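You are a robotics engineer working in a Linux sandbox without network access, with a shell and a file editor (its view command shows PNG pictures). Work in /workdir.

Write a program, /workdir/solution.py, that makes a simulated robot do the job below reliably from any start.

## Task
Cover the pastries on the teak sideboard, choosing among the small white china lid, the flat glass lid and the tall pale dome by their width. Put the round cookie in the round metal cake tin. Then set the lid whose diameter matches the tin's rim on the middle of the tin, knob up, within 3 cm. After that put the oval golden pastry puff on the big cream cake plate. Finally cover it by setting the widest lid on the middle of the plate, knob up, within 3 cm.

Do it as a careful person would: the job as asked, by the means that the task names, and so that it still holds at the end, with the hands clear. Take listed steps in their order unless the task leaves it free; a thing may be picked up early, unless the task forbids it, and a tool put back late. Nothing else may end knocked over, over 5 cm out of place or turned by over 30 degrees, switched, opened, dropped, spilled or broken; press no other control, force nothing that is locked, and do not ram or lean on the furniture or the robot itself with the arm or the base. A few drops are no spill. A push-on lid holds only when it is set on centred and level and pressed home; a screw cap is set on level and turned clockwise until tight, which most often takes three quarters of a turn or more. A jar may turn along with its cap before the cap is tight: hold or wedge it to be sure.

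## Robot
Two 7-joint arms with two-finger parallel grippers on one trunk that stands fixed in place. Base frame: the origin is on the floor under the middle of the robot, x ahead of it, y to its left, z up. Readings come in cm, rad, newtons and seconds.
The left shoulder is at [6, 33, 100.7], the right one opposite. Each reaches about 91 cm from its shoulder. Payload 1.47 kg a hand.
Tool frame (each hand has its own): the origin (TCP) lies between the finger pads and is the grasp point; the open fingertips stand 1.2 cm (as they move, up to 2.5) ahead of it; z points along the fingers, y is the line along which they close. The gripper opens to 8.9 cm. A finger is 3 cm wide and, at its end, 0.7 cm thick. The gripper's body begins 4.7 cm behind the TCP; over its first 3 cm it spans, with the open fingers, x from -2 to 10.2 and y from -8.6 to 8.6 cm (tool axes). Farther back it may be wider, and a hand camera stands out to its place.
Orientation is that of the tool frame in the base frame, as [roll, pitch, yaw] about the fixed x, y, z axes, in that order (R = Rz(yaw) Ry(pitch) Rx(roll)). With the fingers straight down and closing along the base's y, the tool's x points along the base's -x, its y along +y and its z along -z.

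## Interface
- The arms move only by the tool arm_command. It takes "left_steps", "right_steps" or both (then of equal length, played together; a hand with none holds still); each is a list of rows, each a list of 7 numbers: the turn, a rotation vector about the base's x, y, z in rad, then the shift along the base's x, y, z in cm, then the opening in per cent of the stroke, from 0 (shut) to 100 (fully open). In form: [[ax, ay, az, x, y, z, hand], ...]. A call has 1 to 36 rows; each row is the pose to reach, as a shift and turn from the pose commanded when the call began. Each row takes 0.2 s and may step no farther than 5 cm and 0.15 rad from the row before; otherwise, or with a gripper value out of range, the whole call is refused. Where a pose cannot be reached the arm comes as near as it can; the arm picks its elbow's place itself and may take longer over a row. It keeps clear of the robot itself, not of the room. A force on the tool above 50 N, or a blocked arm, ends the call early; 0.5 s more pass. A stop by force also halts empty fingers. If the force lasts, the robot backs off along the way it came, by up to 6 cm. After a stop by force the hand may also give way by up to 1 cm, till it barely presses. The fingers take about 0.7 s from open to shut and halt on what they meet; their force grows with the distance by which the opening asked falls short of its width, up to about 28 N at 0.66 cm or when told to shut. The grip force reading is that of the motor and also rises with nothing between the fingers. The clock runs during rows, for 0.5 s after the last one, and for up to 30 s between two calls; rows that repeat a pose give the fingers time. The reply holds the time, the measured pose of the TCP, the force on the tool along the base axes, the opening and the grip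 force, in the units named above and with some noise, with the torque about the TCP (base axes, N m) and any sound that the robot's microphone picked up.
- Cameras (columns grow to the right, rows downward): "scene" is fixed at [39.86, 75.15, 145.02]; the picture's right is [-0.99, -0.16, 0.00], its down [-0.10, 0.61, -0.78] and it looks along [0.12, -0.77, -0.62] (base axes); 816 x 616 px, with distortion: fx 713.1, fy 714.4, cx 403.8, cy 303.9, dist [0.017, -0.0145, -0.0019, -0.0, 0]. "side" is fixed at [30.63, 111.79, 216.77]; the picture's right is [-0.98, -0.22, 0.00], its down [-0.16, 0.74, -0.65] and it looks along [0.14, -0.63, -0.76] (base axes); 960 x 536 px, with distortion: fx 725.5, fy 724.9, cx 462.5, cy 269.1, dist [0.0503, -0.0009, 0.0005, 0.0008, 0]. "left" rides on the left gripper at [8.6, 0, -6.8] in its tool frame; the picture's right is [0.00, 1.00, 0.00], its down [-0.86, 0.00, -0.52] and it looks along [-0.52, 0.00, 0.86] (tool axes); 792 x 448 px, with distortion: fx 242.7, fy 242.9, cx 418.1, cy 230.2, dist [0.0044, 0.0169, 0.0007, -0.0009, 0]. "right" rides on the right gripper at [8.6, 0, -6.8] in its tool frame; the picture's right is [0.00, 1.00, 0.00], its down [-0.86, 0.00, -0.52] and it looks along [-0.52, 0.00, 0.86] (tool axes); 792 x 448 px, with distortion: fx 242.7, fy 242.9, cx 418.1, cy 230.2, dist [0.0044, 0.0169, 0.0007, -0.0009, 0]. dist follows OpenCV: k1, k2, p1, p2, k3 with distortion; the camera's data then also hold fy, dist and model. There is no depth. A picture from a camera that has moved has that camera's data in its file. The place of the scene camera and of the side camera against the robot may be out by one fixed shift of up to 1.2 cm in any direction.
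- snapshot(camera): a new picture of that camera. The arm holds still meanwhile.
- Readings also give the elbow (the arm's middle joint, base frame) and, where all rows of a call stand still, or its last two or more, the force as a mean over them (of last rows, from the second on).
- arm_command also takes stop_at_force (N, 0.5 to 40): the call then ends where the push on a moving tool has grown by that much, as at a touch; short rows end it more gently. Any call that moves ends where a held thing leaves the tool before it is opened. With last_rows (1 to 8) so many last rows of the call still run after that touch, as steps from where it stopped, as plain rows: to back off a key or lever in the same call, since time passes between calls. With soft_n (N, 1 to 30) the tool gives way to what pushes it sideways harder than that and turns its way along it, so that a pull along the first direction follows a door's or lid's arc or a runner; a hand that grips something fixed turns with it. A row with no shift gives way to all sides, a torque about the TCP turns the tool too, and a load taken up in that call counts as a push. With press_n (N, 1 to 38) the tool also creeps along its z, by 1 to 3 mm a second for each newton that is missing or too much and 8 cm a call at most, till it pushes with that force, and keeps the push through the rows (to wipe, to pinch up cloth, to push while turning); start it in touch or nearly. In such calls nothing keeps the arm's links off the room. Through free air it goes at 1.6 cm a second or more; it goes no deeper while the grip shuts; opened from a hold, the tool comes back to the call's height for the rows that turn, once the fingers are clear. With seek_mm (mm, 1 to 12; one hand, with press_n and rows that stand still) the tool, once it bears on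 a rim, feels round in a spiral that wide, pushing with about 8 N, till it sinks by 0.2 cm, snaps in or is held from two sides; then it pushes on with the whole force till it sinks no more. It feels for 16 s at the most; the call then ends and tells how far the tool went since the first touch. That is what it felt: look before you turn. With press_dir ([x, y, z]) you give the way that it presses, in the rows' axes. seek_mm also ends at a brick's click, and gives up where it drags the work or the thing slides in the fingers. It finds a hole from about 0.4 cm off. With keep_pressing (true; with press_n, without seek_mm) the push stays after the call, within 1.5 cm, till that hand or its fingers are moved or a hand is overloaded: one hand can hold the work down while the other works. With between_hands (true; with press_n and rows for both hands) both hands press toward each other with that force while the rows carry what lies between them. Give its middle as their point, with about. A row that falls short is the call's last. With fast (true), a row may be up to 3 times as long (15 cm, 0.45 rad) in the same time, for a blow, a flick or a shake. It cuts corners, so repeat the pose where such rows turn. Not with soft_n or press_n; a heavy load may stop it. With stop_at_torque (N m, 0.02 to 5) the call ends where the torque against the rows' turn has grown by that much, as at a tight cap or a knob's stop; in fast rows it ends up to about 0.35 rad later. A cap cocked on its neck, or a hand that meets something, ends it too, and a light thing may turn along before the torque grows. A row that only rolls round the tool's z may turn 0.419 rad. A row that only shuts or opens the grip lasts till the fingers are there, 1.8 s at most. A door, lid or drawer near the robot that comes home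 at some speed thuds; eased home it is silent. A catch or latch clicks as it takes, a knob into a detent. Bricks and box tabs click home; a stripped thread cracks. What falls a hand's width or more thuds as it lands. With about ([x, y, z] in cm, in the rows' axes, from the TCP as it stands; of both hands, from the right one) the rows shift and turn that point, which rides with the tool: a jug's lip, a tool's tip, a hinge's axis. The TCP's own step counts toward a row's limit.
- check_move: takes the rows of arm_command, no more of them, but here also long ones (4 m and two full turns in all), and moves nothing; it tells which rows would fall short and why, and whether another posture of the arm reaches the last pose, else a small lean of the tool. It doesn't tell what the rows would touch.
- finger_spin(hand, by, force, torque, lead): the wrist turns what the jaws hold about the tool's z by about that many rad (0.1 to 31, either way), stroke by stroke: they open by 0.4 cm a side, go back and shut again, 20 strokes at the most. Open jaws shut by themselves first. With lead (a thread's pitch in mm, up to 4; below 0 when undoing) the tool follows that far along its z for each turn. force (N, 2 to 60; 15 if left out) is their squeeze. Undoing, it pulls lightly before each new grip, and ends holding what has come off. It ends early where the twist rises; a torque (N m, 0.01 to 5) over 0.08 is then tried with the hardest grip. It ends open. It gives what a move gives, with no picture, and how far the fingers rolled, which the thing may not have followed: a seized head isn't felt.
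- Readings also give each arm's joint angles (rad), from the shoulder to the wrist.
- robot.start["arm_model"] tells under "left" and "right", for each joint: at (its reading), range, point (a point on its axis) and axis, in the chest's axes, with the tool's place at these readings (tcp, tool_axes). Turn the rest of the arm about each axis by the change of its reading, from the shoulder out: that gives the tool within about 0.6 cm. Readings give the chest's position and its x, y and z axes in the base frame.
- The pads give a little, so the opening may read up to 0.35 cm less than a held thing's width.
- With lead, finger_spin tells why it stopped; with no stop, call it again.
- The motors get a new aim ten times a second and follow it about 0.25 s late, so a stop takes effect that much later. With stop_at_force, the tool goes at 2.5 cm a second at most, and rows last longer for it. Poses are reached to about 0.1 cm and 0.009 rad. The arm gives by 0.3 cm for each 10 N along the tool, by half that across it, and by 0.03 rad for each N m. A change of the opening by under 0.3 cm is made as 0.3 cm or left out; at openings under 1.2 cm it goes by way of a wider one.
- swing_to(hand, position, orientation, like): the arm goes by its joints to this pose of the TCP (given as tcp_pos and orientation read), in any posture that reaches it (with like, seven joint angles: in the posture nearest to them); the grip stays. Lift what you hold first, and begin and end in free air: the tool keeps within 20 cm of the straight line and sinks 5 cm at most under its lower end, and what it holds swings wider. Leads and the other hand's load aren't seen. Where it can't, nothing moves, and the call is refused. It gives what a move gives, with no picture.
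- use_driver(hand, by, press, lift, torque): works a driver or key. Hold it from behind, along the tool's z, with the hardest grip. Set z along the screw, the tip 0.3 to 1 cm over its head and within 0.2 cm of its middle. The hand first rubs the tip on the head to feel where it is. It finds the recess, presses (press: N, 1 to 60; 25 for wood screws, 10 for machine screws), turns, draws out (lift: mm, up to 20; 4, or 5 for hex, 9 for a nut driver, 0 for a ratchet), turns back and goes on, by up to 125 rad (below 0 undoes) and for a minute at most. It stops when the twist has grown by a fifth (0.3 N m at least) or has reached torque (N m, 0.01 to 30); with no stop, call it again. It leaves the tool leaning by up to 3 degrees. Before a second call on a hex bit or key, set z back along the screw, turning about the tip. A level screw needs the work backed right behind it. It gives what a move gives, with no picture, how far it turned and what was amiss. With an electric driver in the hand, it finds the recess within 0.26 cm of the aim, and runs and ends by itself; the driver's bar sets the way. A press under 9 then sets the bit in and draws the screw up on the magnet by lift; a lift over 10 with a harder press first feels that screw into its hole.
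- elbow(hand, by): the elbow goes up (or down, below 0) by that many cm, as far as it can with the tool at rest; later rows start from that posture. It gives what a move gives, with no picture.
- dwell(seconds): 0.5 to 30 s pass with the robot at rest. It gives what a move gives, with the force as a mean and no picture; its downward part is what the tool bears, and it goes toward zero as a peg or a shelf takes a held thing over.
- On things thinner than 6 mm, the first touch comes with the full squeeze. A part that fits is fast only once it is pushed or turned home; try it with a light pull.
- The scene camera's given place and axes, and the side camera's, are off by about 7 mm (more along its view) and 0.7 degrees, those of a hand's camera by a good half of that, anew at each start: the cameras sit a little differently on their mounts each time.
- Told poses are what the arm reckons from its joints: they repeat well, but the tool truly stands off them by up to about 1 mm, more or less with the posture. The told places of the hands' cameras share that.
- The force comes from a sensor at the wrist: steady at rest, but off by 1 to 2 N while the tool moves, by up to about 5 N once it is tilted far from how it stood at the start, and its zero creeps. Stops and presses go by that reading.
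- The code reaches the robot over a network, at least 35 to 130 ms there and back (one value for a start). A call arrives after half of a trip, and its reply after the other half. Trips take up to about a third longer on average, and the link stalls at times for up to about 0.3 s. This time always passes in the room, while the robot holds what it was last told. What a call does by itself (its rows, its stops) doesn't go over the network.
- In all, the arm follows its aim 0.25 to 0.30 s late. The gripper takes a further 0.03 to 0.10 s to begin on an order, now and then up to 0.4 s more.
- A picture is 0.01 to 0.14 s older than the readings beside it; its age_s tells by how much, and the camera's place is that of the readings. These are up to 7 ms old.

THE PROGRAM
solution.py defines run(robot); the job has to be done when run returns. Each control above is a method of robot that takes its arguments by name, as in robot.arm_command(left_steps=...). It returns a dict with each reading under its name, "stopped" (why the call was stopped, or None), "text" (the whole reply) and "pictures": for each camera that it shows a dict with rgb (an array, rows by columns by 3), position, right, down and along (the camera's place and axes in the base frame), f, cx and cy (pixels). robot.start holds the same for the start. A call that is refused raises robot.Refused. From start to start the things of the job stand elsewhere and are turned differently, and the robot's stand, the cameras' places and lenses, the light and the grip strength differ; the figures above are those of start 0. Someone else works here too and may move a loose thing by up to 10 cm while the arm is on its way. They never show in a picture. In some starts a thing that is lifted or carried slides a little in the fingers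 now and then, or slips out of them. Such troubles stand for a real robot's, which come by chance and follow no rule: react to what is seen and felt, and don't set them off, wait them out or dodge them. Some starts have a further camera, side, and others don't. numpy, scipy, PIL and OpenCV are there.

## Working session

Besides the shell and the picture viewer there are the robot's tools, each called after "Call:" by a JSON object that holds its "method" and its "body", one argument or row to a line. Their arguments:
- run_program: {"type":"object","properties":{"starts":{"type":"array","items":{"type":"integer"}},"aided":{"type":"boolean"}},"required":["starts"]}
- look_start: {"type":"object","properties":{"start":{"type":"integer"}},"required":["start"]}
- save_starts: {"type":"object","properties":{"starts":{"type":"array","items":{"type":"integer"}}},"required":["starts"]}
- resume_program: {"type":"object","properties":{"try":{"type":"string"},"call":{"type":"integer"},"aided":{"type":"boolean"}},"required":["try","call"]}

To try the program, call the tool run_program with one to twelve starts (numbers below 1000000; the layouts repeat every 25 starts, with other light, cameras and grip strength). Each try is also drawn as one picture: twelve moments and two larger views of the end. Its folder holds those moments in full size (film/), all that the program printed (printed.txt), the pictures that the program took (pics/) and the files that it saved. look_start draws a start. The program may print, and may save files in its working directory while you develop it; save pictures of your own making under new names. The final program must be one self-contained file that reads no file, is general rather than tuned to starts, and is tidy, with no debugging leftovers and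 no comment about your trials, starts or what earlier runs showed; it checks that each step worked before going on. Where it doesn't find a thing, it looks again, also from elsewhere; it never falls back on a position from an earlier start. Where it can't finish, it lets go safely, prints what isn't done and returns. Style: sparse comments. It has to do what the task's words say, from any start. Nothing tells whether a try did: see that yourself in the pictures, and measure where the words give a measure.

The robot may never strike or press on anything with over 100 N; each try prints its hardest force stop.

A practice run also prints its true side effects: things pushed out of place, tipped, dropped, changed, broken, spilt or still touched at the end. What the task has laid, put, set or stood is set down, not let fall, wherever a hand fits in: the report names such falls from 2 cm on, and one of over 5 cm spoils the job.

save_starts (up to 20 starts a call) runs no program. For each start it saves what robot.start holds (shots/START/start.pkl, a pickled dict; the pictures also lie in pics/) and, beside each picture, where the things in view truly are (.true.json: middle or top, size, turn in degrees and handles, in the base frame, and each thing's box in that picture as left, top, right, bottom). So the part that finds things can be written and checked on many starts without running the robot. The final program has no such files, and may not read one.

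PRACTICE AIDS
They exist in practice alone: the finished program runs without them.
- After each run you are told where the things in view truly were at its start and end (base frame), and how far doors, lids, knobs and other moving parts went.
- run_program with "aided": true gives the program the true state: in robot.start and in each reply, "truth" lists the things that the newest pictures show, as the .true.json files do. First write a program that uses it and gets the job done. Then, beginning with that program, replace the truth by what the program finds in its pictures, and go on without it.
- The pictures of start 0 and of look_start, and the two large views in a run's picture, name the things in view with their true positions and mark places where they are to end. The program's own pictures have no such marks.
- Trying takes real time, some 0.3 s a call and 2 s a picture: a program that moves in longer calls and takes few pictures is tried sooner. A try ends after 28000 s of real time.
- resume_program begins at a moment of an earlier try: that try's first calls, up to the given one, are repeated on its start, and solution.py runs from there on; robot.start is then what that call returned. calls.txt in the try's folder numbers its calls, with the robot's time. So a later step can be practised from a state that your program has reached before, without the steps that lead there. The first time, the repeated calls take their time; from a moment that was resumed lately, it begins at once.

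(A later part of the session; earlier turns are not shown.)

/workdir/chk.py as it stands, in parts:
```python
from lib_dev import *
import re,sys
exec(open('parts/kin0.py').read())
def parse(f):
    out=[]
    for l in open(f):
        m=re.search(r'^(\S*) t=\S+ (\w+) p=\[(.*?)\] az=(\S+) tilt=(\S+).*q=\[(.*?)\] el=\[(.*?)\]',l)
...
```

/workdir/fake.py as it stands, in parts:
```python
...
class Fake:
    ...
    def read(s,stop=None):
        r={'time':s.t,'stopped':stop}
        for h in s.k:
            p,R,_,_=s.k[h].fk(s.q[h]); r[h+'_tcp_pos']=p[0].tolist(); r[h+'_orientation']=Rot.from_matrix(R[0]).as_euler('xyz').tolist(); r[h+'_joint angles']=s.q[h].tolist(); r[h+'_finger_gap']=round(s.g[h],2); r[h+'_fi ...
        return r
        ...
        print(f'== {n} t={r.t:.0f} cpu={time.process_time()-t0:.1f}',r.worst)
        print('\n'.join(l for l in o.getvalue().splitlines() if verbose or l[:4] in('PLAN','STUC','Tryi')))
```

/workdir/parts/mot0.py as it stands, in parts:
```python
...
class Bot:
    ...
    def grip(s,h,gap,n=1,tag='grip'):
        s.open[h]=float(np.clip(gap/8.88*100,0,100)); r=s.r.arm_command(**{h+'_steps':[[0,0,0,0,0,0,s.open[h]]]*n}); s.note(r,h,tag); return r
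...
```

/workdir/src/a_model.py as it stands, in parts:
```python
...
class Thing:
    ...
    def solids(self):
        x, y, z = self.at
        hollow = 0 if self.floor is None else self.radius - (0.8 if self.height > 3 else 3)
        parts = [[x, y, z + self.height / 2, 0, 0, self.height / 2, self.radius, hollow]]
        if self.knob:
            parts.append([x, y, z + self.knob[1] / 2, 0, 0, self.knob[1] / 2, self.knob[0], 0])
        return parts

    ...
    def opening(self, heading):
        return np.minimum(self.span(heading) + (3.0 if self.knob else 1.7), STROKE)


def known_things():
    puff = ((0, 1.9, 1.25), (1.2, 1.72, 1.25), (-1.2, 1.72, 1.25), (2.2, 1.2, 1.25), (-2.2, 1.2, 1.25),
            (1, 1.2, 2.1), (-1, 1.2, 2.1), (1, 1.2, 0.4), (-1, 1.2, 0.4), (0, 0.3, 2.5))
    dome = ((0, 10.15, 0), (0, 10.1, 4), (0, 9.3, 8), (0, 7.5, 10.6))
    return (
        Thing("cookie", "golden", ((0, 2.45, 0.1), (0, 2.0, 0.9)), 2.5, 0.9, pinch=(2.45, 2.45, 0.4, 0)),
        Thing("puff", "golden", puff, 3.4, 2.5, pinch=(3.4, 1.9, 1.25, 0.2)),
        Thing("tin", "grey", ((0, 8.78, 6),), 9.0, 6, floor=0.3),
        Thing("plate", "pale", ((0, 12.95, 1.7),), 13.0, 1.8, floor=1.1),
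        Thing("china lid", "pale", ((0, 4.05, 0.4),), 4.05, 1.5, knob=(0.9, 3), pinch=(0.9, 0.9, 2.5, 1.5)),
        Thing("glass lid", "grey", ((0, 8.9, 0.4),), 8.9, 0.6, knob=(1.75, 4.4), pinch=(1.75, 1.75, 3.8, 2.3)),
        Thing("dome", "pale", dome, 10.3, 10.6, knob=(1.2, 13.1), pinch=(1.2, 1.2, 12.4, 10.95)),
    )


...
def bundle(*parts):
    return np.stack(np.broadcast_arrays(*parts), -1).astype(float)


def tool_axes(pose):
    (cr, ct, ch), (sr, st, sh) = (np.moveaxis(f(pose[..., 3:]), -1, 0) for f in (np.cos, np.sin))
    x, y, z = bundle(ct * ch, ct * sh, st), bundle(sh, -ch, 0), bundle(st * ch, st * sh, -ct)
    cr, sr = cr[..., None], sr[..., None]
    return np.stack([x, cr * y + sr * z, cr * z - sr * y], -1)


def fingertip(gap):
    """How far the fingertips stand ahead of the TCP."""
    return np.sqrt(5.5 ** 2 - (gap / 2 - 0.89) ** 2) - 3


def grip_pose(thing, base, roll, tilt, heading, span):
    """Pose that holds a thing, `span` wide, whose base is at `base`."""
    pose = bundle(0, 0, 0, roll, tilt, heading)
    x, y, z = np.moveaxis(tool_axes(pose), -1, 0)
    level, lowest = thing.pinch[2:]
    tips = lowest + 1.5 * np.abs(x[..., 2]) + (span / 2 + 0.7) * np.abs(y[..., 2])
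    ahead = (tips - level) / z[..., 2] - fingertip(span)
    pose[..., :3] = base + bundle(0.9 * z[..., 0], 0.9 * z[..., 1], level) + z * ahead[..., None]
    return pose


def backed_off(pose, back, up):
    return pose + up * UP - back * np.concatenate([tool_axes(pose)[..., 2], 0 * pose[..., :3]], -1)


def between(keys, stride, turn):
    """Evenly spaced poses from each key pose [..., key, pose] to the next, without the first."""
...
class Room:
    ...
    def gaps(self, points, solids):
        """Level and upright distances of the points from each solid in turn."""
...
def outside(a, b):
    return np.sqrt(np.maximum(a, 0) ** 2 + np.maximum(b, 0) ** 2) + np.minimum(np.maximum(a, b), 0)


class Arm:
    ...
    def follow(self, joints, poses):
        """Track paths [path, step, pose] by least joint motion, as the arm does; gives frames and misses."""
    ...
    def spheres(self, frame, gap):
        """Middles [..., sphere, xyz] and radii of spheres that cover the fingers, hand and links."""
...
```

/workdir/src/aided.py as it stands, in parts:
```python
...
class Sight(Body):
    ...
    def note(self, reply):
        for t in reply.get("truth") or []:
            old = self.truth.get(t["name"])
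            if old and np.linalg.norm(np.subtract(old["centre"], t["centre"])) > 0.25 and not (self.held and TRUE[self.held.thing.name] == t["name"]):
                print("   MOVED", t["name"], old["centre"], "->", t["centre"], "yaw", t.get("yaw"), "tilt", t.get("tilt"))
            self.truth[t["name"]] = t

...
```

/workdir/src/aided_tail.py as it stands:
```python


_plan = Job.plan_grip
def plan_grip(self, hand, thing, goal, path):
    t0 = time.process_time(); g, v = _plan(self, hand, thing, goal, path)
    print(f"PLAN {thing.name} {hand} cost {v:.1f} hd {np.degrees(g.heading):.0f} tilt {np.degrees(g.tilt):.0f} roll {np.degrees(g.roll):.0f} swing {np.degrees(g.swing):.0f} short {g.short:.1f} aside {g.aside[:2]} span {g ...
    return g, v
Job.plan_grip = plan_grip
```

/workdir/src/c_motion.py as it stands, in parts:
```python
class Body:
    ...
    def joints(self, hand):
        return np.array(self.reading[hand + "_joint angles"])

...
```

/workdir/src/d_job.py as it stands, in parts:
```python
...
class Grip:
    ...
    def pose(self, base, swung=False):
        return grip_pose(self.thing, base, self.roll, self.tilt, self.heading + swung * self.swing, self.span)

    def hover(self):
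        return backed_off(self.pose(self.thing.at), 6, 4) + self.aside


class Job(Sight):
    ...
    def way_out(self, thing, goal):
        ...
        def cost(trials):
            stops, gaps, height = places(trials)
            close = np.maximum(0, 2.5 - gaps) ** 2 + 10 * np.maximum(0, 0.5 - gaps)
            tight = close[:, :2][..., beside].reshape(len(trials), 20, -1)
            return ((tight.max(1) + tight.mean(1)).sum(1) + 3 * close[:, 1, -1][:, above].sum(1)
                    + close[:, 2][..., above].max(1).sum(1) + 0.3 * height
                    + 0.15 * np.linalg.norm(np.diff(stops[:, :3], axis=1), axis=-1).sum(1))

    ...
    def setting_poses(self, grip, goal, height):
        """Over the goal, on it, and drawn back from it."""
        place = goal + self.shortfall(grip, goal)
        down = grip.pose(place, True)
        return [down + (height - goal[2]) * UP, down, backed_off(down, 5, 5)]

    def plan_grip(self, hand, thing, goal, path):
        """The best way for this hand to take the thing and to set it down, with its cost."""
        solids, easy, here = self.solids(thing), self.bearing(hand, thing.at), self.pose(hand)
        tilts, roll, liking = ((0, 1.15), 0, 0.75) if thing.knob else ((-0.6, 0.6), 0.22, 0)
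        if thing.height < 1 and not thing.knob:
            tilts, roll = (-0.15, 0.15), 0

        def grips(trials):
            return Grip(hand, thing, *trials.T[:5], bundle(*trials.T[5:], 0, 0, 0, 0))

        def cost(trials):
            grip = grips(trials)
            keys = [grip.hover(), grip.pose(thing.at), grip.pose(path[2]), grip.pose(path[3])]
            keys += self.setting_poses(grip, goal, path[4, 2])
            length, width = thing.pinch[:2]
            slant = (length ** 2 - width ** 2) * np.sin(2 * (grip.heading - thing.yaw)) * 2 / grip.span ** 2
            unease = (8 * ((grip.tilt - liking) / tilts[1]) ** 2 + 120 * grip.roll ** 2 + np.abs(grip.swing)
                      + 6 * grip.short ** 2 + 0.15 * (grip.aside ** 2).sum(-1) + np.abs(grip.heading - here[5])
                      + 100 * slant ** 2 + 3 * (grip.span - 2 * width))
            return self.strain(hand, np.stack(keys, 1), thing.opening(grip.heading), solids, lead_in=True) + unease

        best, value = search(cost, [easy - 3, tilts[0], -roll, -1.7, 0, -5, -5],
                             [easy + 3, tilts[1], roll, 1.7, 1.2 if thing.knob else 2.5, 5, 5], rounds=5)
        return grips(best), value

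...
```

```bash
cd /workdir; python3 - <<'E'
s=open('src/d_job.py').read()
s=s.replace("keys = [grip.hover(), grip.pose(thing.at), grip.pose(path[2]), grip.pose(path[3])]","keys = [grip.hover(), *(grip.pose(place) for place in (thing.at, *path[1:4]))]")
s=s.replace('''            return ((tight.max(1) + tight.mean(1)).sum(1) + 3 * close[:, 1, -1][:, above].sum(1)
''','''            cramped = np.maximum(0, 6 - thing.radius - gaps[:, :2, -1][..., above]) ** 2
            return ((tight.max(1) + tight.mean(1)).sum(1) + 3 * close[:, 1, -1][:, above].sum(1) + 0.4 * cramped.sum((1, 2))
''')
open('src/d_job.py','w').write(s)
s=open('src/aided.py').read()
s=s.replace('old["centre"], "->", t["centre"]','np.array(old["centre"]), "->", np.array(t["centre"])')
open('src/aided.py','w').write(s)
E
(python3 fake.py $(seq 0 12) > /tmp/a.txt & python3 fake.py $(seq 13 24) > /tmp/b.txt; wait); cat /tmp/a.txt /tmp/b.txt | sed -E 's/aside \[[^]]*\] //; s/ cpu 0.*//; s/PLAN //' | cut -c1-150
```

```text
== 0 t=91 cpu=4.3 {'furn': (1.5, 0, 34), 'arm': (13.2, 0)}
cookie left cost 10.5 hd 47 tilt 1 roll 0 swing 0 short 0.0 span 4.9 skew 47 V [0. 0. 0. 0.] H 90.4
glass lid left cost 12.7 hd -5 tilt 46 roll 0 swing -6 short 0.0 span 3.5 skew -5 V [-0.8  5.  -7.6 18. ] H 91.4
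puff left cost 33.9 hd -58 tilt 34 roll -8 swing -0 short 0.0 span 6.5 skew 70 V [0. 0. 0. 0.] H 94.6
puff right cost 47.4 hd -48 tilt 34 roll -5 swing 78 short 1.1 span 6.7 skew 80 V [0. 0. 0. 0.] H 94.6
dome left cost 1.2 hd -59 tilt 59 roll 0 swing 4 short 0.1 span 2.4 skew -59 V [-4.5  0.  -2.8  0.9] H 94.6
== 1 t=95 cpu=3.9 {'furn': (0.1, 2, 0), 'arm': (10.4, 16)}
cookie left cost 24.0 hd -169 tilt -6 roll 0 swing 8 short 0.0 span 4.9 skew 11 V [1.5 1.7 1.5 1.7] H 90.4
glass lid left cost 16.8 hd -37 tilt 41 roll 0 swing -17 short 0.0 span 3.5 skew -37 V [-0.8  5.  -7.6 18. ] H 91.4
puff left cost 13.4 hd -86 tilt 20 roll 3 swing 84 short 0.2 span 3.8 skew 1 V [-4.6  3.1 -5.2  3.5] H 90.8
dome left cost 1.6 hd -34 tilt 51 roll 0 swing 21 short 0.0 span 2.4 skew -34 V [-4.5  0.  -2.8  0.9] H 94.6
== 2 t=91 cpu=4.3 {'arm': (13.5, 0), 'furn': (0.6, 4, 58)}
cookie left cost 17.7 hd -72 tilt 5 roll 0 swing -0 short 0.0 span 4.9 skew -72 V [0. 0. 0. 0.] H 90.4
glass lid left cost 12.4 hd -18 tilt 44 roll 0 swing -13 short 0.1 span 3.5 skew -18 V [-0.8  5.  -7.6 18. ] H 91.4
puff left cost 40.2 hd -77 tilt 34 roll 5 swing 19 short 0.3 span 6.8 skew 87 V [0. 0. 0. 0.] H 94.6
puff right cost 784.7 hd -47 tilt 32 roll -11 swing 97 short 1.8 span 6.3 skew -63 V [0. 0. 0. 0.] H 94.6
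dome left cost 1.6 hd -57 tilt 55 roll 0 swing 24 short 0.2 span 2.4 skew -57 V [-4.8 -0.1 -2.6  1. ] H 94.6
== 3 t=93 cpu=4.1 {'furn': (1.0, 0, 36), 'arm': (12.3, 0)}
cookie left cost 9.9 hd 19 tilt 1 roll 0 swing -3 short 0.0 span 4.9 skew 19 V [0. 0. 0. 0.] H 90.4
glass lid left cost 15.3 hd -10 tilt 45 roll 0 swing -9 short 0.0 span 3.5 skew -10 V [ 0.4  5.  -7.6 18. ] H 91.4
puff left cost 25.9 hd -139 tilt 30 roll 10 swing -0 short 0.4 span 3.8 skew -2 V [-1.7  0.7 -6.2  1.8] H 90.8
puff right cost 107.2 hd -38 tilt 34 roll -11 swing 89 short 2.4 span 6.7 skew -81 V [-1.7  0.7 -6.2  1.8] H 90.8
dome left cost 1.9 hd -66 tilt 52 roll 0 swing 5 short 0.0 span 2.4 skew -66 V [-5.   0.2 -2.9  1. ] H 94.6
== 4 t=91 cpu=3.8 {'furn': (-0.4, 2, 0), 'arm': (13.6, 1)}
cookie left cost 17.0 hd -65 tilt 2 roll 0 swing -7 short 0.0 span 4.9 skew -65 V [0. 0. 0. 0.] H 90.4
glass lid left cost 12.9 hd -24 tilt 42 roll 0 swing -31 short 0.0 span 3.5 skew -24 V [-0.8  5.  -7.6 18. ] H 91.4
puff left cost 25.7 hd -37 tilt 32 roll -9 swing 47 short 1.3 span 3.8 skew 1 V [0. 0. 0. 0.] H 94.6
puff right cost 131.5 hd -61 tilt 34 roll -10 swing 97 short 1.8 span 4.4 skew -23 V [0. 0. 0. 0.] H 94.6
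dome left cost 2.1 hd -17 tilt 62 roll 0 swing 22 short 0.1 span 2.4 skew -17 V [-5.  -0.  -2.7  1. ] H 94.6
== 5 t=90 cpu=3.6 {'furn': (1.1, 0, 34), 'arm': (19.1, 0)}
cookie left cost 10.8 hd -65 tilt 1 roll 0 swing -4 short 0.0 span 4.9 skew -65 V [0. 0. 0. 0.] H 90.4
glass lid left cost 8.6 hd -17 tilt 44 roll 0 swing -29 short 0.1 span 3.5 skew -17 V [-2.2  5.  -7.7 13.7] H 91.4
puff left cost 43.3 hd -59 tilt 34 roll 4 swing 52 short 0.1 span 6.7 skew 81 V [-0.2 -0.  -0.3 -0.1] H 94.6
puff right cost 369.9 hd 95 tilt -34 roll -13 swing 97 short 2.2 span 6.0 skew 55 V [-0.2 -0.  -0.3 -0.1] H 94.6
dome left cost 0.1 hd -9 tilt 42 roll 0 swing -1 short 0.0 span 2.4 skew -9 V [-5.   2.3 -5.   2.1] H 94.6
== 6 t=95 cpu=3.4 {'furn': (0.6, 0, 38), 'arm': (13.8, 0)}
cookie left cost 22.6 hd -155 tilt -6 roll 0 swing 22 short 0.0 span 4.9 skew 25 V [0. 0. 0. 0.] H 90.4
glass lid left cost 14.3 hd -27 tilt 41 roll 0 swing -29 short 0.1 span 3.5 skew -27 V [-0.8  5.  -7.6 18. ] H 91.4
puff left cost 23.9 hd -48 tilt 34 roll -8 swing 2 short 0.0 span 3.8 skew -3 V [0. 0. 0. 0.] H 94.6
dome left cost 1.1 hd -51 tilt 56 roll 0 swing -1 short 0.3 span 2.4 skew -51 V [-5.  -0.  -2.7  1. ] H 94.6
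== 7 t=98 cpu=3.9 {'furn': (0.7, 3, 0), 'arm': (13.9, 13)}
cookie left cost 11.4 hd -75 tilt -1 roll 0 swing -7 short 0.0 span 4.9 skew -75 V [-1.9  4.3 -1.9  4.3] H 90.4
glass lid left cost 12.6 hd -22 tilt 43 roll 0 swing -12 short 0.1 span 3.5 skew -22 V [-0.8  5.  -7.6 18. ] H 91.4
puff left cost 25.1 hd 101 tilt -21 roll 4 swing 19 short 0.0 span 6.8 skew -85 V [0. 0. 0. 0.] H 94.6
puff right cost 231.9 hd -55 tilt 34 roll -8 swing 97 short 1.7 span 6.2 skew -61 V [0. 0. 0. 0.] H 94.6
dome left cost 2.9 hd -19 tilt 44 roll 0 swing -4 short 0.0 span 2.4 skew -19 V [-4.7  0.  -2.7  1.1] H 94.6
== 8 t=98 cpu=3.7 {'furn': (1.4, 0, 36), 'arm': (13.4, 61)}
cookie left cost 10.2 hd 29 tilt 0 roll 0 swing -18 short 0.0 span 4.9 skew 29 V [0. 0. 0. 0.] H 90.4
glass lid left cost 12.3 hd -11 tilt 46 roll 0 swing -17 short 0.0 span 3.5 skew -11 V [ 0.   4.6 -7.7 18. ] H 91.4
puff left cost 25.7 hd 116 tilt -25 roll 5 swing 58 short 0.4 span 6.8 skew 90 V [-5.   3.1 -8.5  4. ] H 90.8
puff right cost 62.1 hd -47 tilt 34 roll -2 swing 78 short 1.3 span 6.6 skew -73 V [-5.   3.1 -8.5  4. ] H 90.8
dome left cost 19.9 hd -34 tilt 37 roll 0 swing 10 short 0.0 span 2.4 skew -34 V [-5.   0.6 -3.7  1.2] H 94.6
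== 9 t=93 cpu=3.2 {'furn': (0.1, 3, 0), 'arm': (7.0, 20)}
cookie left cost 12.3 hd 20 tilt -3 roll 0 swing 14 short 0.0 span 4.9 skew 20 V [0. 0. 0. 0.] H 90.4
glass lid left cost 13.2 hd -15 tilt 43 roll 0 swing 4 short 0.0 span 3.5 skew -15 V [-0.8  5.  -7.6 18. ] H 91.4
puff left cost 19.6 hd -70 tilt 27 roll 11 swing -18 short 0.3 span 3.8 skew 1 V [-4.5  0.9 -4.5  0.9] H 94.6
dome left cost 0.4 hd -69 tilt 43 roll 0 swing 1 short 0.1 span 2.4 skew -69 V [-4.5  0.  -2.8  0.9] H 94.6
== 10 t=5 cpu=5.0 {'arm': (4.2, 4)}
cookie left cost 2161.3 hd -69 tilt 9 roll 0 swing -2 short 1.7 span 4.9 skew -69 V [0. 0. 0. 0.] H 90.4
cookie right cost 249.6 hd -197 tilt -9 roll 0 swing 0 short 0.3 span 4.9 skew -17 V [0. 0. 0. 0.] H 90.4
Trying again: the cookie is out of reach
cookie left cost 2161.3 hd -69 tilt 9 roll 0 swing -2 short 1.7 span 4.9 skew -69 V [0. 0. 0. 0.] H 90.4
cookie right cost 249.6 hd -197 tilt -9 roll 0 swing 0 short 0.3 span 4.9 skew -17 V [0. 0. 0. 0.] H 90.4
Trying again: the cookie is out of reach
cookie left cost 2161.3 hd -69 tilt 9 roll 0 swing -2 short 1.7 span 4.9 skew -69 V [0. 0. 0. 0.] H 90.4
cookie right cost 249.6 hd -197 tilt -9 roll 0 swing 0 short 0.3 span 4.9 skew -17 V [0. 0. 0. 0.] H 90.4
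Trying again: the cookie is out of reach
cookie left cost 2161.3 hd -69 tilt 9 roll 0 swing -2 short 1.7 span 4.9 skew -69 V [0. 0. 0. 0.] H 90.4
cookie right cost 249.6 hd -197 tilt -9 roll 0 swing 0 short 0.3 span 4.9 skew -17 V [0. 0. 0. 0.] H 90.4
Trying again: the cookie is out of reach
cookie left cost 2161.3 hd -69 tilt 9 roll 0 swing -2 short 1.7 span 4.9 skew -69 V [0. 0. 0. 0.] H 90.4
cookie right cost 249.6 hd -197 tilt -9 roll 0 swing 0 short 0.3 span 4.9 skew -17 V [0. 0. 0. 0.] H 90.4
Trying again: the cookie is out of reach
cookie left cost 2161.3 hd -69 tilt 9 roll 0 swing -2 short 1.7 span 4.9 skew -69 V [0. 0. 0. 0.] H 90.4
cookie right cost 249.6 hd -197 tilt -9 roll 0 swing 0 short 0.3 span 4.9 skew -17 V [0. 0. 0. 0.] H 90.4
Trying again: the cookie is out of reach
cookie left cost 2161.3 hd -69 tilt 9 roll 0 swing -2 short 1.7 span 4.9 skew -69 V [0. 0. 0. 0.] H 90.4
cookie right cost 249.6 hd -197 tilt -9 roll 0 swing 0 short 0.3 span 4.9 skew -17 V [0. 0. 0. 0.] H 90.4
Trying again: the cookie is out of reach
cookie left cost 2161.3 hd -69 tilt 9 roll 0 swing -2 short 1.7 span 4.9 skew -69 V [0. 0. 0. 0.] H 90.4
cookie right cost 249.6 hd -197 tilt -9 roll 0 swing 0 short 0.3 span 4.9 skew -17 V [0. 0. 0. 0.] H 90.4
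Trying again: the cookie is out of reach
STUCK the cookie could not be brought to the tin
== 11 t=94 cpu=4.2 {'furn': (0.2, 0, 38), 'arm': (16.8, 1)}
cookie left cost 33.5 hd 118 tilt -7 roll 0 swing 10 short 0.1 span 4.9 skew -62 V [0. 0. 0. 0.] H 90.4
cookie right cost 108.8 hd 116 tilt -9 roll 0 swing 30 short 0.8 span 4.9 skew -64 V [0. 0. 0. 0.] H 90.4
glass lid left cost 21.4 hd 12 tilt 40 roll 0 swing -47 short 0.2 span 3.5 skew 12 V [-0.8  5.  -7.6 18. ] H 91.4
puff left cost 34.8 hd -65 tilt 34 roll 6 swing 42 short 0.1 span 6.8 skew -89 V [0. 0. 0. 0.] H 94.6
puff right cost 1599.5 hd -38 tilt 34 roll -9 swing 96 short 2.1 span 6.3 skew -62 V [0. 0. 0. 0.] H 94.6
dome left cost 1.2 hd -32 tilt 55 roll 0 swing 3 short 0.2 span 2.4 skew -32 V [-4.9 -0.  -2.9  1. ] H 94.6
== 12 t=9 cpu=4.4 {'furn': (6.8, 3, 1), 'arm': (19.6, 0)}
cookie left cost 351.7 hd -64 tilt 8 roll 0 swing 13 short 1.9 span 4.9 skew -64 V [1.5 0.8 1.5 0.8] H 90.4
cookie right cost 532.7 hd 94 tilt -9 roll 0 swing -78 short 0.4 span 4.9 skew -86 V [1.5 0.8 1.5 0.8] H 90.4
Trying again: the cookie is out of reach
cookie left cost 351.7 hd -64 tilt 8 roll 0 swing 13 short 1.9 span 4.9 skew -64 V [1.5 0.8 1.5 0.8] H 90.4
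cookie right cost 532.7 hd 94 tilt -9 roll 0 swing -78 short 0.4 span 4.9 skew -86 V [1.5 0.8 1.5 0.8] H 90.4
Trying again: the cookie is out of reach
cookie left cost 351.7 hd -64 tilt 8 roll 0 swing 13 short 1.9 span 4.9 skew -64 V [1.5 0.8 1.5 0.8] H 90.4
cookie right cost 532.7 hd 94 tilt -9 roll 0 swing -78 short 0.4 span 4.9 skew -86 V [1.5 0.8 1.5 0.8] H 90.4
Trying again: the cookie is out of reach
cookie left cost 351.7 hd -64 tilt 8 roll 0 swing 13 short 1.9 span 4.9 skew -64 V [1.5 0.8 1.5 0.8] H 90.4
cookie right cost 532.7 hd 94 tilt -9 roll 0 swing -78 short 0.4 span 4.9 skew -86 V [1.5 0.8 1.5 0.8] H 90.4
Trying again: the cookie is out of reach
cookie left cost 351.7 hd -64 tilt 8 roll 0 swing 13 short 1.9 span 4.9 skew -64 V [1.5 0.8 1.5 0.8] H 90.4
cookie right cost 532.7 hd 94 tilt -9 roll 0 swing -78 short 0.4 span 4.9 skew -86 V [1.5 0.8 1.5 0.8] H 90.4
Trying again: the cookie is out of reach
cookie left cost 351.7 hd -64 tilt 8 roll 0 swing 13 short 1.9 span 4.9 skew -64 V [1.5 0.8 1.5 0.8] H 90.4
cookie right cost 532.7 hd 94 tilt -9 roll 0 swing -78 short 0.4 span 4.9 skew -86 V [1.5 0.8 1.5 0.8] H 90.4
Trying again: the cookie is out of reach
cookie left cost 351.7 hd -64 tilt 8 roll 0 swing 13 short 1.9 span 4.9 skew -64 V [1.5 0.8 1.5 0.8] H 90.4
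cookie right cost 532.7 hd 94 tilt -9 roll 0 swing -78 short 0.4 span 4.9 skew -86 V [1.5 0.8 1.5 0.8] H 90.4
Trying again: the cookie is out of reach
cookie left cost 351.7 hd -64 tilt 8 roll 0 swing 13 short 1.9 span 4.9 skew -64 V [1.5 0.8 1.5 0.8] H 90.4
cookie right cost 532.7 hd 94 tilt -9 roll 0 swing -78 short 0.4 span 4.9 skew -86 V [1.5 0.8 1.5 0.8] H 90.4
Trying again: the cookie is out of reach
STUCK the cookie could not be brought to the tin
== 13 t=100 cpu=3.8 {'furn': (0.3, 0, 37), 'arm': (8.5, 87)}
cookie left cost 17.1 hd -149 tilt -2 roll 0 swing 11 short 0.1 span 4.9 skew 31 V [0. 0. 0. 0.] H 90.4
glass lid left cost 15.5 hd -33 tilt 40 roll 0 swing -22 short 0.0 span 3.5 skew -33 V [-0.8  5.  -7.6 18. ] H 91.4
puff left cost 19.1 hd 109 tilt -26 roll 8 swing 10 short 0.0 span 3.8 skew 1 V [0. 0. 0. 0.] H 94.6
dome left cost 3.8 hd -10 tilt 54 roll 0 swing 12 short 0.1 span 2.4 skew -10 V [-5.  -0.  -2.7  1. ] H 94.6
== 14 t=94 cpu=3.2 {'furn': (0.1, 2, 0), 'arm': (12.6, 1)}
cookie left cost 10.3 hd -61 tilt -1 roll 0 swing -3 short 0.0 span 4.9 skew -61 V [0. 0. 0. 0.] H 90.4
glass lid left cost 12.5 hd -18 tilt 43 roll 0 swing -20 short 0.0 span 3.5 skew -18 V [-0.4  4.2 -7.7 18. ] H 91.4
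puff left cost 16.6 hd 74 tilt -28 roll -2 swing 43 short 0.2 span 3.8 skew 1 V [0. 0. 0. 0.] H 94.6
dome left cost 3.8 hd -12 tilt 52 roll 0 swing 42 short 0.2 span 2.4 skew -12 V [-5.   1.2 -5.   1.2] H 94.6
== 15 t=97 cpu=3.2 {'arm': (17.4, 78), 'furn': (0.8, 0, 34)}
cookie left cost 33.9 hd -67 tilt 8 roll 0 swing 5 short 0.1 span 4.9 skew -67 V [0. 0. 0. 0.] H 90.4
cookie right cost 75.2 hd 102 tilt -9 roll 0 swing 32 short 0.9 span 4.9 skew -78 V [0. 0. 0. 0.] H 90.4
glass lid left cost 12.5 hd -22 tilt 43 roll 0 swing -28 short 0.1 span 3.5 skew -22 V [-0.8  5.  -7.6 18. ] H 91.4
puff left cost 23.7 hd 100 tilt -28 roll 4 swing 17 short 0.2 span 6.8 skew -87 V [0. 0. 0. 0.] H 94.6
dome left cost 55.0 hd -13 tilt 61 roll 0 swing 38 short 1.0 span 2.4 skew -13 V [-5.  -0.  -2.7  1. ] H 94.6
dome right cost 292.4 hd -49 tilt 54 roll 0 swing 56 short 0.4 span 2.4 skew -49 V [-5.  -0.  -2.7  1. ] H 94.6
== 16 t=97 cpu=4.4 {'furn': (0.8, 0, 37), 'arm': (12.0, 0)}
cookie left cost 30.7 hd 120 tilt -5 roll 0 swing 19 short 0.2 span 4.9 skew -60 V [0. 0. 0. 0.] H 90.4
cookie right cost 264.4 hd 101 tilt -9 roll 0 swing 81 short 2.3 span 4.9 skew -79 V [0. 0. 0. 0.] H 90.4
glass lid left cost 17.6 hd 9 tilt 43 roll 0 swing -33 short 0.1 span 3.5 skew 9 V [-0.8  5.  -7.6 18. ] H 91.4
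puff left cost 26.0 hd 69 tilt -30 roll -2 swing 38 short 0.0 span 3.8 skew 0 V [0. 0. 0. 0.] H 94.6
puff right cost 58.3 hd -53 tilt 34 roll -4 swing 97 short 1.2 span 6.1 skew 58 V [0. 0. 0. 0.] H 94.6
dome left cost 12.8 hd -7 tilt 60 roll 0 swing 52 short 0.3 span 2.4 skew -7 V [-4.7 -0.1 -2.8  0.9] H 94.6
== 17 t=90 cpu=4.2 {'furn': (1.3, 0, 35), 'arm': (12.3, 0)}
cookie left cost 10.6 hd 37 tilt -0 roll 0 swing -14 short 0.0 span 4.9 skew 37 V [0. 0. 0. 0.] H 90.4
glass lid left cost 12.6 hd -7 tilt 45 roll 0 swing -32 short 0.0 span 3.5 skew -7 V [-0.8  5.  -7.6 18. ] H 91.4
puff left cost 30.1 hd -57 tilt 34 roll -11 swing 53 short 0.3 span 6.7 skew -81 V [0. 0. 0. 0.] H 94.6
puff right cost 45.0 hd -57 tilt 34 roll -4 swing 97 short 1.0 span 6.7 skew -81 V [0. 0. 0. 0.] H 94.6
dome left cost 1.0 hd -8 tilt 51 roll 0 swing 15 short 0.0 span 2.4 skew -8 V [-4.5  0.  -2.8  0.9] H 94.6
== 18 t=91 cpu=4.0 {'furn': (1.0, 0, 35), 'arm': (15.6, 0)}
cookie left cost 10.6 hd 54 tilt -0 roll 0 swing 1 short 0.0 span 4.9 skew 54 V [0. 0. 0. 0.] H 90.4
glass lid left cost 13.5 hd -7 tilt 43 roll 0 swing 4 short 0.0 span 3.5 skew -7 V [-0.8  5.  -7.6 18. ] H 91.4
puff left cost 25.7 hd 60 tilt -16 roll -12 swing 1 short 0.5 span 3.8 skew -2 V [0. 0. 0. 0.] H 94.6
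puff right cost 159.2 hd 95 tilt -34 roll -13 swing 94 short 2.0 span 4.9 skew 33 V [0. 0. 0. 0.] H 94.6
dome left cost 3.6 hd -14 tilt 62 roll 0 swing 40 short 0.2 span 2.4 skew -14 V [-4.5  0.  -2.8  0.9] H 94.6
== 19 t=81 cpu=8.0 {'arm': (24.0, 68), 'furn': (-1.1, 2, 23)}
cookie left cost 914.4 hd -56 tilt 9 roll 0 swing 81 short 1.2 span 4.9 skew -56 V [0. 0. 0. 0.] H 90.4
cookie right cost 52.8 hd 108 tilt -9 roll 0 swing 45 short 0.0 span 4.9 skew -72 V [0. 0. 0. 0.] H 90.4
glass lid right cost 897.2 hd 31 tilt 53 roll 0 swing -3 short 0.1 span 3.5 skew 31 V [-0.8  5.  -7.6 18. ] H 91.4
glass lid left cost 87.5 hd -17 tilt 49 roll 0 swing -9 short 1.0 span 3.5 skew -17 V [-0.8  5.  -7.6 18. ] H 91.4
puff left cost 43.6 hd -94 tilt 34 roll 9 swing 19 short 0.4 span 3.8 skew -4 V [-0.   0.4  0.   0.4] H 94.6
puff right cost 787.8 hd -16 tilt 34 roll -12 swing 77 short 2.2 span 6.6 skew 74 V [-0.   0.4  0.   0.4] H 94.6
dome left cost 450.3 hd -30 tilt 66 roll 0 swing 24 short 1.0 span 2.4 skew -30 V [-4.9  0.1 -3.3  0.9] H 94.6
dome right cost 300.1 hd -36 tilt 52 roll 0 swing 71 short 0.4 span 2.4 skew -36 V [-4.9  0.1 -3.3  0.9] H 94.6
Trying again: the dome is out of reach
dome left cost 450.3 hd -30 tilt 66 roll 0 swing 24 short 1.0 span 2.4 skew -30 V [-4.9  0.1 -3.3  0.9] H 94.6
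dome right cost 300.1 hd -36 tilt 52 roll 0 swing 71 short 0.4 span 2.4 skew -36 V [-4.9  0.1 -3.3  0.9] H 94.6
Trying again: the dome is out of reach
dome left cost 450.3 hd -30 tilt 66 roll 0 swing 24 short 1.0 span 2.4 skew -30 V [-4.9  0.1 -3.3  0.9] H 94.6
dome right cost 300.1 hd -36 tilt 52 roll 0 swing 71 short 0.4 span 2.4 skew -36 V [-4.9  0.1 -3.3  0.9] H 94.6
Trying again: the dome is out of reach
dome left cost 450.3 hd -30 tilt 66 roll 0 swing 24 short 1.0 span 2.4 skew -30 V [-4.9  0.1 -3.3  0.9] H 94.6
dome right cost 300.1 hd -36 tilt 52 roll 0 swing 71 short 0.4 span 2.4 skew -36 V [-4.9  0.1 -3.3  0.9] H 94.6
Trying again: the dome is out of reach
dome left cost 450.3 hd -30 tilt 66 roll 0 swing 24 short 1.0 span 2.4 skew -30 V [-4.9  0.1 -3.3  0.9] H 94.6
dome right cost 300.1 hd -36 tilt 52 roll 0 swing 71 short 0.4 span 2.4 skew -36 V [-4.9  0.1 -3.3  0.9] H 94.6
Trying again: the dome is out of reach
dome left cost 450.3 hd -30 tilt 66 roll 0 swing 24 short 1.0 span 2.4 skew -30 V [-4.9  0.1 -3.3  0.9] H 94.6
dome right cost 300.1 hd -36 tilt 52 roll 0 swing 71 short 0.4 span 2.4 skew -36 V [-4.9  0.1 -3.3  0.9] H 94.6
Trying again: the dome is out of reach
dome left cost 450.3 hd -30 tilt 66 roll 0 swing 24 short 1.0 span 2.4 skew -30 V [-4.9  0.1 -3.3  0.9] H 94.6
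dome right cost 300.1 hd -36 tilt 52 roll 0 swing 71 short 0.4 span 2.4 skew -36 V [-4.9  0.1 -3.3  0.9] H 94.6
Trying again: the dome is out of reach
dome left cost 450.3 hd -30 tilt 66 roll 0 swing 24 short 1.0 span 2.4 skew -30 V [-4.9  0.1 -3.3  0.9] H 94.6
dome right cost 300.1 hd -36 tilt 52 roll 0 swing 71 short 0.4 span 2.4 skew -36 V [-4.9  0.1 -3.3  0.9] H 94.6
Trying again: the dome is out of reach
STUCK the dome could not be brought to the plate
== 20 t=96 cpu=3.6 {'furn': (1.1, 0, 38), 'arm': (10.9, 1)}
cookie left cost 27.6 hd 112 tilt -5 roll 0 swing 15 short 0.2 span 4.9 skew -68 V [-0.  -0.5  0.  -0.5] H 90.4
cookie right cost 118.4 hd 103 tilt -9 roll 0 swing -78 short 1.2 span 4.9 skew -77 V [-0.  -0.5  0.  -0.5] H 90.4
glass lid left cost 16.2 hd -2 tilt 44 roll 0 swing -25 short 0.0 span 3.5 skew -2 V [-0.8  5.  -7.6 18. ] H 91.4
puff left cost 21.3 hd 44 tilt -22 roll -11 swing 30 short 0.4 span 3.8 skew -0 V [0. 0. 0. 0.] H 94.6
dome left cost 3.3 hd -38 tilt 44 roll 0 swing 1 short 0.5 span 2.4 skew -38 V [-5.  -0.  -2.7  1. ] H 94.6
== 21 t=100 cpu=3.8 {'furn': (0.1, 0, 43), 'arm': (8.7, 66)}
cookie left cost 32.1 hd -221 tilt -4 roll 0 swing 26 short 0.0 span 4.9 skew -41 V [0. 0. 0. 0.] H 90.4
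cookie right cost 230.7 hd 110 tilt -9 roll 0 swing -5 short 1.3 span 4.9 skew -70 V [0. 0. 0. 0.] H 90.4
glass lid left cost 17.6 hd -38 tilt 43 roll 0 swing -19 short 0.1 span 3.5 skew -38 V [-0.8  5.  -7.6 18. ] H 91.4
puff left cost 40.1 hd -18 tilt 23 roll -13 swing -13 short 0.5 span 3.8 skew -4 V [0.2 1.2 0.2 1.2] H 94.6
puff right cost 305.6 hd 53 tilt -29 roll -13 swing 97 short 2.0 span 6.4 skew 67 V [0.2 1.2 0.2 1.2] H 94.6
dome left cost 1.3 hd -52 tilt 48 roll 0 swing 22 short 0.2 span 2.4 skew -52 V [-4.7  0.  -2.7  1.1] H 94.6
== 22 t=90 cpu=3.3 {'furn': (1.0, 2, 56), 'arm': (13.5, 56)}
cookie left cost 9.8 hd 15 tilt 1 roll 0 swing -1 short 0.0 span 4.9 skew 15 V [0. 0. 0. 0.] H 90.4
glass lid left cost 12.1 hd -13 tilt 44 roll 0 swing -13 short 0.1 span 3.5 skew -13 V [-0.8  5.  -7.6 18. ] H 91.4
puff left cost 66.1 hd -28 tilt 34 roll -13 swing -52 short 0.9 span 6.6 skew 73 V [-0.9  0.3 -1.   0.3] H 94.6
puff right cost 938.7 hd -80 tilt 34 roll 1 swing 97 short 1.7 span 4.3 skew 21 V [-0.9  0.3 -1.   0.3] H 94.6
dome left cost 1.6 hd -48 tilt 57 roll 0 swing 9 short 0.2 span 2.4 skew -48 V [-4.7  0.  -2.7  1.1] H 94.6
== 23 t=93 cpu=3.5 {'furn': (-0.3, 3, 0), 'arm': (17.0, 21)}
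cookie left cost 10.0 hd 25 tilt 0 roll 0 swing 4 short 0.0 span 4.9 skew 25 V [0. 0. 0. 0.] H 90.4
glass lid left cost 13.8 hd 4 tilt 46 roll 0 swing 7 short 0.2 span 3.5 skew 4 V [-0.8  5.  -7.6 18. ] H 91.4
puff left cost 100.2 hd -32 tilt 34 roll -12 swing -10 short 0.3 span 6.6 skew 73 V [-5.  -0.6 -4.8 -0.6] H 94.6
puff right cost 405.6 hd 101 tilt -34 roll -12 swing 95 short 1.9 span 4.5 skew 26 V [-5.  -0.6 -4.8 -0.6] H 94.6
dome left cost 0.2 hd -42 tilt 49 roll 0 swing 4 short 0.0 span 2.4 skew -42 V [-5.   0.  -2.9  1. ] H 94.6
== 24 t=93 cpu=2.6 {'furn': (1.0, 0, 38), 'arm': (12.9, 52)}
cookie left cost 23.5 hd 116 tilt 0 roll 0 swing -46 short 0.0 span 4.9 skew -64 V [0. 0. 0. 0.] H 90.4
glass lid left cost 15.1 hd 9 tilt 43 roll 0 swing -1 short 0.0 span 3.5 skew 9 V [-0.8  5.  -7.6 18. ] H 91.4
puff left cost 16.5 hd -37 tilt 31 roll -9 swing -20 short 0.0 span 3.8 skew 1 V [0. 0. 0. 0.] H 94.6
dome left cost 1.3 hd -59 tilt 57 roll 0 swing 4 short 0.2 span 2.4 skew -59 V [-4.5  0.  -2.8  0.9] H 94.6
```

```bash
cd /workdir; python3 - <<'E'
s=open('src/a_model.py').read()
a=s.index('def grip_pose'); b=s.index('def backed_off')
s=s[:a]+'''def grip_pose(thing, base, roll, tilt, heading, span):
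    """Pose that holds a thing, `span` wide, with its base at `base`, in the middle of the slanted pads."""
    pose = bundle(0, 0, 0, roll, tilt, heading)
    x, y, z = np.moveaxis(tool_axes(pose), -1, 0)
    level, lowest = thing.pinch[2:]
    depth, slope = level - lowest, np.tan(np.abs(tilt) + 1e-6)
    from_corner = (np.minimum(depth / slope, 3 / np.cos(tilt) - depth * slope) - depth * slope) / 2
    ahead = np.sign(tilt) * (1.5 * np.cos(tilt) - from_corner)
    rise = 1.5 * np.abs(x[..., 2]) + (span / 2 + 0.7) * np.abs(y[..., 2]) - depth
    tips, across = bundle(ahead * np.cos(heading), ahead * np.sin(heading), rise), bundle(np.sin(heading), -np.cos(heading), 0)
    tips -= across * ((tips * y).sum(-1) / (across * y).sum(-1))[..., None]
    pose[..., :3] = base + [0, 0, level] + tips - z * fingertip(np.asarray(span))[..., None]
    return pose


'''+s[b:]
s=s.replace("pinch=(2.45, 2.45, 0.4, 0)","pinch=(2.45, 2.45, 0.28, 0)")
open('src/a_model.py','w').write(s)
s=open('src/d_job.py').read()
s=s.replace("((0, 1.15), 0, 0.75) if","((0, 1.35), 0, 0.8) if").replace("tilts, roll = (-0.15, 0.15), 0","tilts, roll = (-0.5, 0.5), 0")
s=s.replace("8 * ((grip.tilt - liking) / tilts[1]) ** 2","(8 if thing.knob else 20 if roll else 200) * (grip.tilt - liking) ** 2")
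open('src/d_job.py','w').write(s)
s=open('src/aided_tail.py').read()
s=s.replace("    return g, v\n","""    if v > 40:
        keys = np.stack([self.pose(hand), g.hover(), *(g.pose(p) for p in (thing.at, *path[1:4])), *self.setting_poses(g, goal, path[4, 2])])[None]
        arm = self.arms[hand]; skip = between(keys[:, :2], 9, .5).shape[1] - 1; P = between(keys, 9, .5)
        fr, miss = arm.follow(self.joints(hand), P); mid, rad = arm.spheres([f[:, skip:] for f in fr], np.reshape(thing.opening(g.heading), (1, 1))); out = []
        for i, gp in enumerate(self.room.gaps(mid, self.solids(thing))):
            c = (outside(*gp) - rad)[0]; k = np.unravel_index(c.argmin(), c.shape)
            if c.min() < 1.5: out.append(f"s{i}:{c.min():.1f}@{k[0]}/b{k[1]}")
        print("PLAN    binds", *out, "miss", miss[0, skip:].max().round(2), "@", miss[0, skip:].argmax(), "of", P.shape[1] - skip)
    return g, v
""")
open('src/aided_tail.py','w').write(s)
s=open('fake.py').read()
s=s.replace("print('\\n'.join(l for l in o.getvalue().splitlines() if verbose or l[:4] in('PLAN','STUC','Tryi')))","""import re
        L=list(dict.fromkeys(re.sub(r' cpu .*|aside \\[.*?\\] |PLAN | V \\[.*','',l) for l in o.getvalue().splitlines() if verbose or l[:4] in('PLAN','STUC','Tryi')))
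        if '-q' in sys.argv: print('   ',' | '.join(re.sub(r' hd .*','',l).replace(' cost','') for l in L if 'binds' not in l))
        else: print('\\n'.join(L))""")
open('fake.py','w').write(s)
E
python3 fake.py 10 35 60 12 19 23 15
```

```text
== 10 t=93 cpu=4.8 {'arm': (4.2, 4), 'furn': (0.1, 0, 37)}
cookie left cost 63.0 hd -77 tilt 26 roll 0 swing 12 short 0.3 span 4.9 skew -77
   binds s8:1.4@2/b10 s9:0.4@8/b15 miss 0.1 @ 7 of 11
cookie right cost 44.8 hd -131 tilt 18 roll 0 swing 4 short 0.5 span 4.9 skew 49
   binds s2:1.1@2/b30 s9:0.4@8/b15 miss 0.1 @ 7 of 11
glass lid right cost 36.8 hd -24 tilt 38 roll 0 swing -35 short 0.0 span 3.5 skew -24
glass lid left cost 4237.7 hd -47 tilt 58 roll 0 swing 11 short 1.1 span 3.5 skew -47
   binds s10:0.5@1/b11 miss 10.64 @ 1 of 11
puff right cost 86.0 hd -141 tilt 34 roll -8 swing 76 short 1.0 span 6.5 skew -69
   binds s1:0.9@2/b20 s2:0.1@11/b41 s3:1.3@11/b41 s4:0.2@6/b20 miss 0.09 @ 9 of 17
puff left cost 213.8 hd -74 tilt 34 roll -11 swing 86 short 1.9 span 3.8 skew -2
   binds s2:0.0@6/b18 s3:0.1@6/b15 miss 0.47 @ 6 of 17
dome right cost 3.8 hd -94 tilt 39 roll 0 swing 85 short 0.5 span 2.4 skew 86
== 35 t=94 cpu=4.8 {'furn': (0.1, 0, 36), 'arm': (9.0, 4)}
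cookie left cost 62.1 hd -87 tilt 26 roll 0 swing 19 short 0.4 span 4.9 skew -87
   binds s9:0.4@8/b15 miss 0.1 @ 7 of 11
cookie right cost 41.1 hd -150 tilt 19 roll 0 swing 59 short 0.5 span 4.9 skew 30
   binds s9:0.3@9/b15 miss 0.09 @ 9 of 12
glass lid right cost 29.1 hd -20 tilt 38 roll 0 swing -29 short 0.0 span 3.5 skew -20
glass lid left cost 4261.9 hd -52 tilt 62 roll 0 swing -22 short 0.2 span 3.5 skew -52
   binds s10:-0.2@1/b13 miss 10.59 @ 1 of 11
puff right cost 78.8 hd -134 tilt 34 roll -5 swing 82 short 0.7 span 6.3 skew -62
   binds s1:1.1@2/b20 s2:0.3@2/b30 s4:0.4@6/b20 miss 0.05 @ 10 of 17
puff left cost 200.3 hd -67 tilt 34 roll -12 swing 77 short 2.0 span 3.8 skew 5
   binds s2:-0.4@6/b18 s3:-0.4@6/b15 miss 0.18 @ 6 of 17
dome right cost 2.6 hd -87 tilt 41 roll 0 swing 92 short 0.2 span 2.4 skew -87
== 60 t=93 cpu=4.8 {'furn': (0.1, 0, 39), 'arm': (9.4, 4)}
cookie left cost 62.2 hd -86 tilt 26 roll 0 swing 16 short 0.5 span 4.9 skew -86
   binds s9:0.4@8/b15 miss 0.09 @ 7 of 11
cookie right cost 41.5 hd -140 tilt 18 roll 0 swing 21 short 0.3 span 4.9 skew 40
   binds s2:1.3@1/b30 s9:0.5@8/b15 miss 0.08 @ 7 of 11
glass lid right cost 39.6 hd -23 tilt 38 roll 0 swing -28 short 0.0 span 3.5 skew -23
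glass lid left cost 4248.9 hd -42 tilt 65 roll 0 swing -30 short 0.2 span 3.5 skew -42
   binds s10:0.4@2/b9 miss 10.89 @ 1 of 11
puff right cost 96.0 hd -95 tilt 34 roll -12 swing 84 short 0.9 span 4.4 skew -23
   binds s2:0.1@2/b29 s3:1.0@14/b41 s4:1.4@6/b20 miss 0.09 @ 11 of 17
puff left cost 287.2 hd -83 tilt 34 roll -0 swing 37 short 0.0 span 4.0 skew -11
   binds s2:-0.3@6/b18 s3:0.7@6/b15 s4:1.3@6/b20 miss 0.53 @ 6 of 17
dome right cost 3.0 hd -93 tilt 43 roll 0 swing 83 short 0.1 span 2.4 skew 87
== 12 t=96 cpu=3.8 {'furn': (0.3, 0, 41), 'arm': (13.4, 14)}
cookie left cost 35.8 hd -192 tilt -13 roll 0 swing -4 short 0.4 span 4.9 skew -12
cookie right cost 157.7 hd -70 tilt 24 roll 0 swing 9 short 0.3 span 4.9 skew -70
   binds s2:-0.1@2/b31 s8:-0.2@2/b13 s9:0.4@8/b15 s13:0.0@3/b5 miss 0.12 @ 0 of 11
glass lid left cost 16.8 hd -36 tilt 38 roll 0 swing -29 short 0.1 span 3.5 skew -36
puff left cost 10.4 hd -80 tilt 19 roll -3 swing 26 short 0.1 span 3.8 skew 0
dome left cost 2.3 hd -46 tilt 56 roll 0 swing 5 short 0.3 span 2.4 skew -46
== 19 t=96 cpu=3.9 {'arm': (19.8, 95), 'furn': (0.1, 0, 31)}
cookie left cost 39.2 hd -68 tilt 16 roll 0 swing 18 short 0.1 span 4.9 skew -68
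cookie right cost 45.6 hd 122 tilt -13 roll 0 swing 54 short 0.9 span 4.9 skew -58
   binds s2:1.2@5/b30 s9:0.1@2/b15 miss 0.09 @ 0 of 11
glass lid left cost 132.9 hd -40 tilt 55 roll 0 swing 12 short 1.0 span 3.5 skew -40
   binds s0:0.3@1/b0 miss 0.44 @ 10 of 11
glass lid right cost 1595.3 hd 27 tilt 54 roll 0 swing 19 short 0.0 span 3.5 skew 27
   binds s0:0.8@1/b10 s10:-0.7@1/b9 s11:0.5@4/b11 s12:0.1@1/b18 miss 3.98 @ 5 of 11
puff left cost 39.1 hd -86 tilt 34 roll 6 swing 48 short 0.4 span 3.8 skew 4
puff right cost 1385.4 hd 115 tilt -34 roll -0 swing 92 short 1.7 span 4.5 skew 25
   binds s2:-1.6@2/b29 miss 2.49 @ 12 of 17
dome left cost 803.7 hd -40 tilt 65 roll 0 swing 94 short 1.0 span 2.4 skew -40
   binds miss 2.18 @ 3 of 15
dome right cost 78.9 hd -39 tilt 58 roll 0 swing 73 short 0.8 span 2.4 skew -39
   binds miss 3.93 @ 0 of 15
== 23 t=92 cpu=2.9 {'furn': (-0.3, 3, 0), 'arm': (16.4, 58)}
cookie left cost 10.5 hd -33 tilt -1 roll 0 swing 3 short 0.1 span 4.9 skew -33
glass lid left cost 12.9 hd -10 tilt 42 roll 0 swing -22 short 0.0 span 3.5 skew -10
puff left cost 90.4 hd -53 tilt 34 roll 9 swing 35 short 0.5 span 5.8 skew 52
   binds s2:0.0@6/b18 s3:1.0@6/b15 s4:0.4@6/b20 s13:0.2@2/b5 miss 0.04 @ 0 of 17
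puff right cost 481.6 hd 95 tilt -34 roll -12 swing 95 short 1.8 span 4.3 skew 20
   binds s2:-1.0@4/b30 s9:1.1@1/b20 s11:0.7@1/b20 s13:-1.4@2/b15 miss 0.22 @ 12 of 17
dome left cost 0.2 hd -22 tilt 45 roll 0 swing 6 short 0.0 span 2.4 skew -22
== 15 t=100 cpu=3.1 {'arm': (14.8, 50), 'furn': (1.2, 0, 34)}
cookie left cost 37.8 hd -65 tilt 11 roll 0 swing 4 short 0.0 span 4.9 skew -65
cookie right cost 63.3 hd 127 tilt -15 roll 0 swing 6 short 0.4 span 4.9 skew -53
   binds s2:0.2@5/b30 s8:1.3@2/b3 s9:0.2@8/b20 miss 0.05 @ 0 of 11
glass lid left cost 11.8 hd -16 tilt 44 roll 0 swing 5 short 0.0 span 3.5 skew -16
puff left cost 22.9 hd 100 tilt -28 roll 4 swing 17 short 0.2 span 6.8 skew -87
dome left cost 64.6 hd -10 tilt 77 roll 0 swing 41 short 1.0 span 2.4 skew -10
   binds s0:-0.5@0/b10 s2:0.7@7/b26 s5:-8.7@2/b18 s6:-3.6@1/b14 s7:-3.8@2/b10 s11:-0.0@1/b19 miss 81.13 @ 2 of 14
dome right cost 47.6 hd -38 tilt 56 roll 0 swing 76 short 0.3 span 2.4 skew -38
   binds miss 3.1 @ 0 of 15
```

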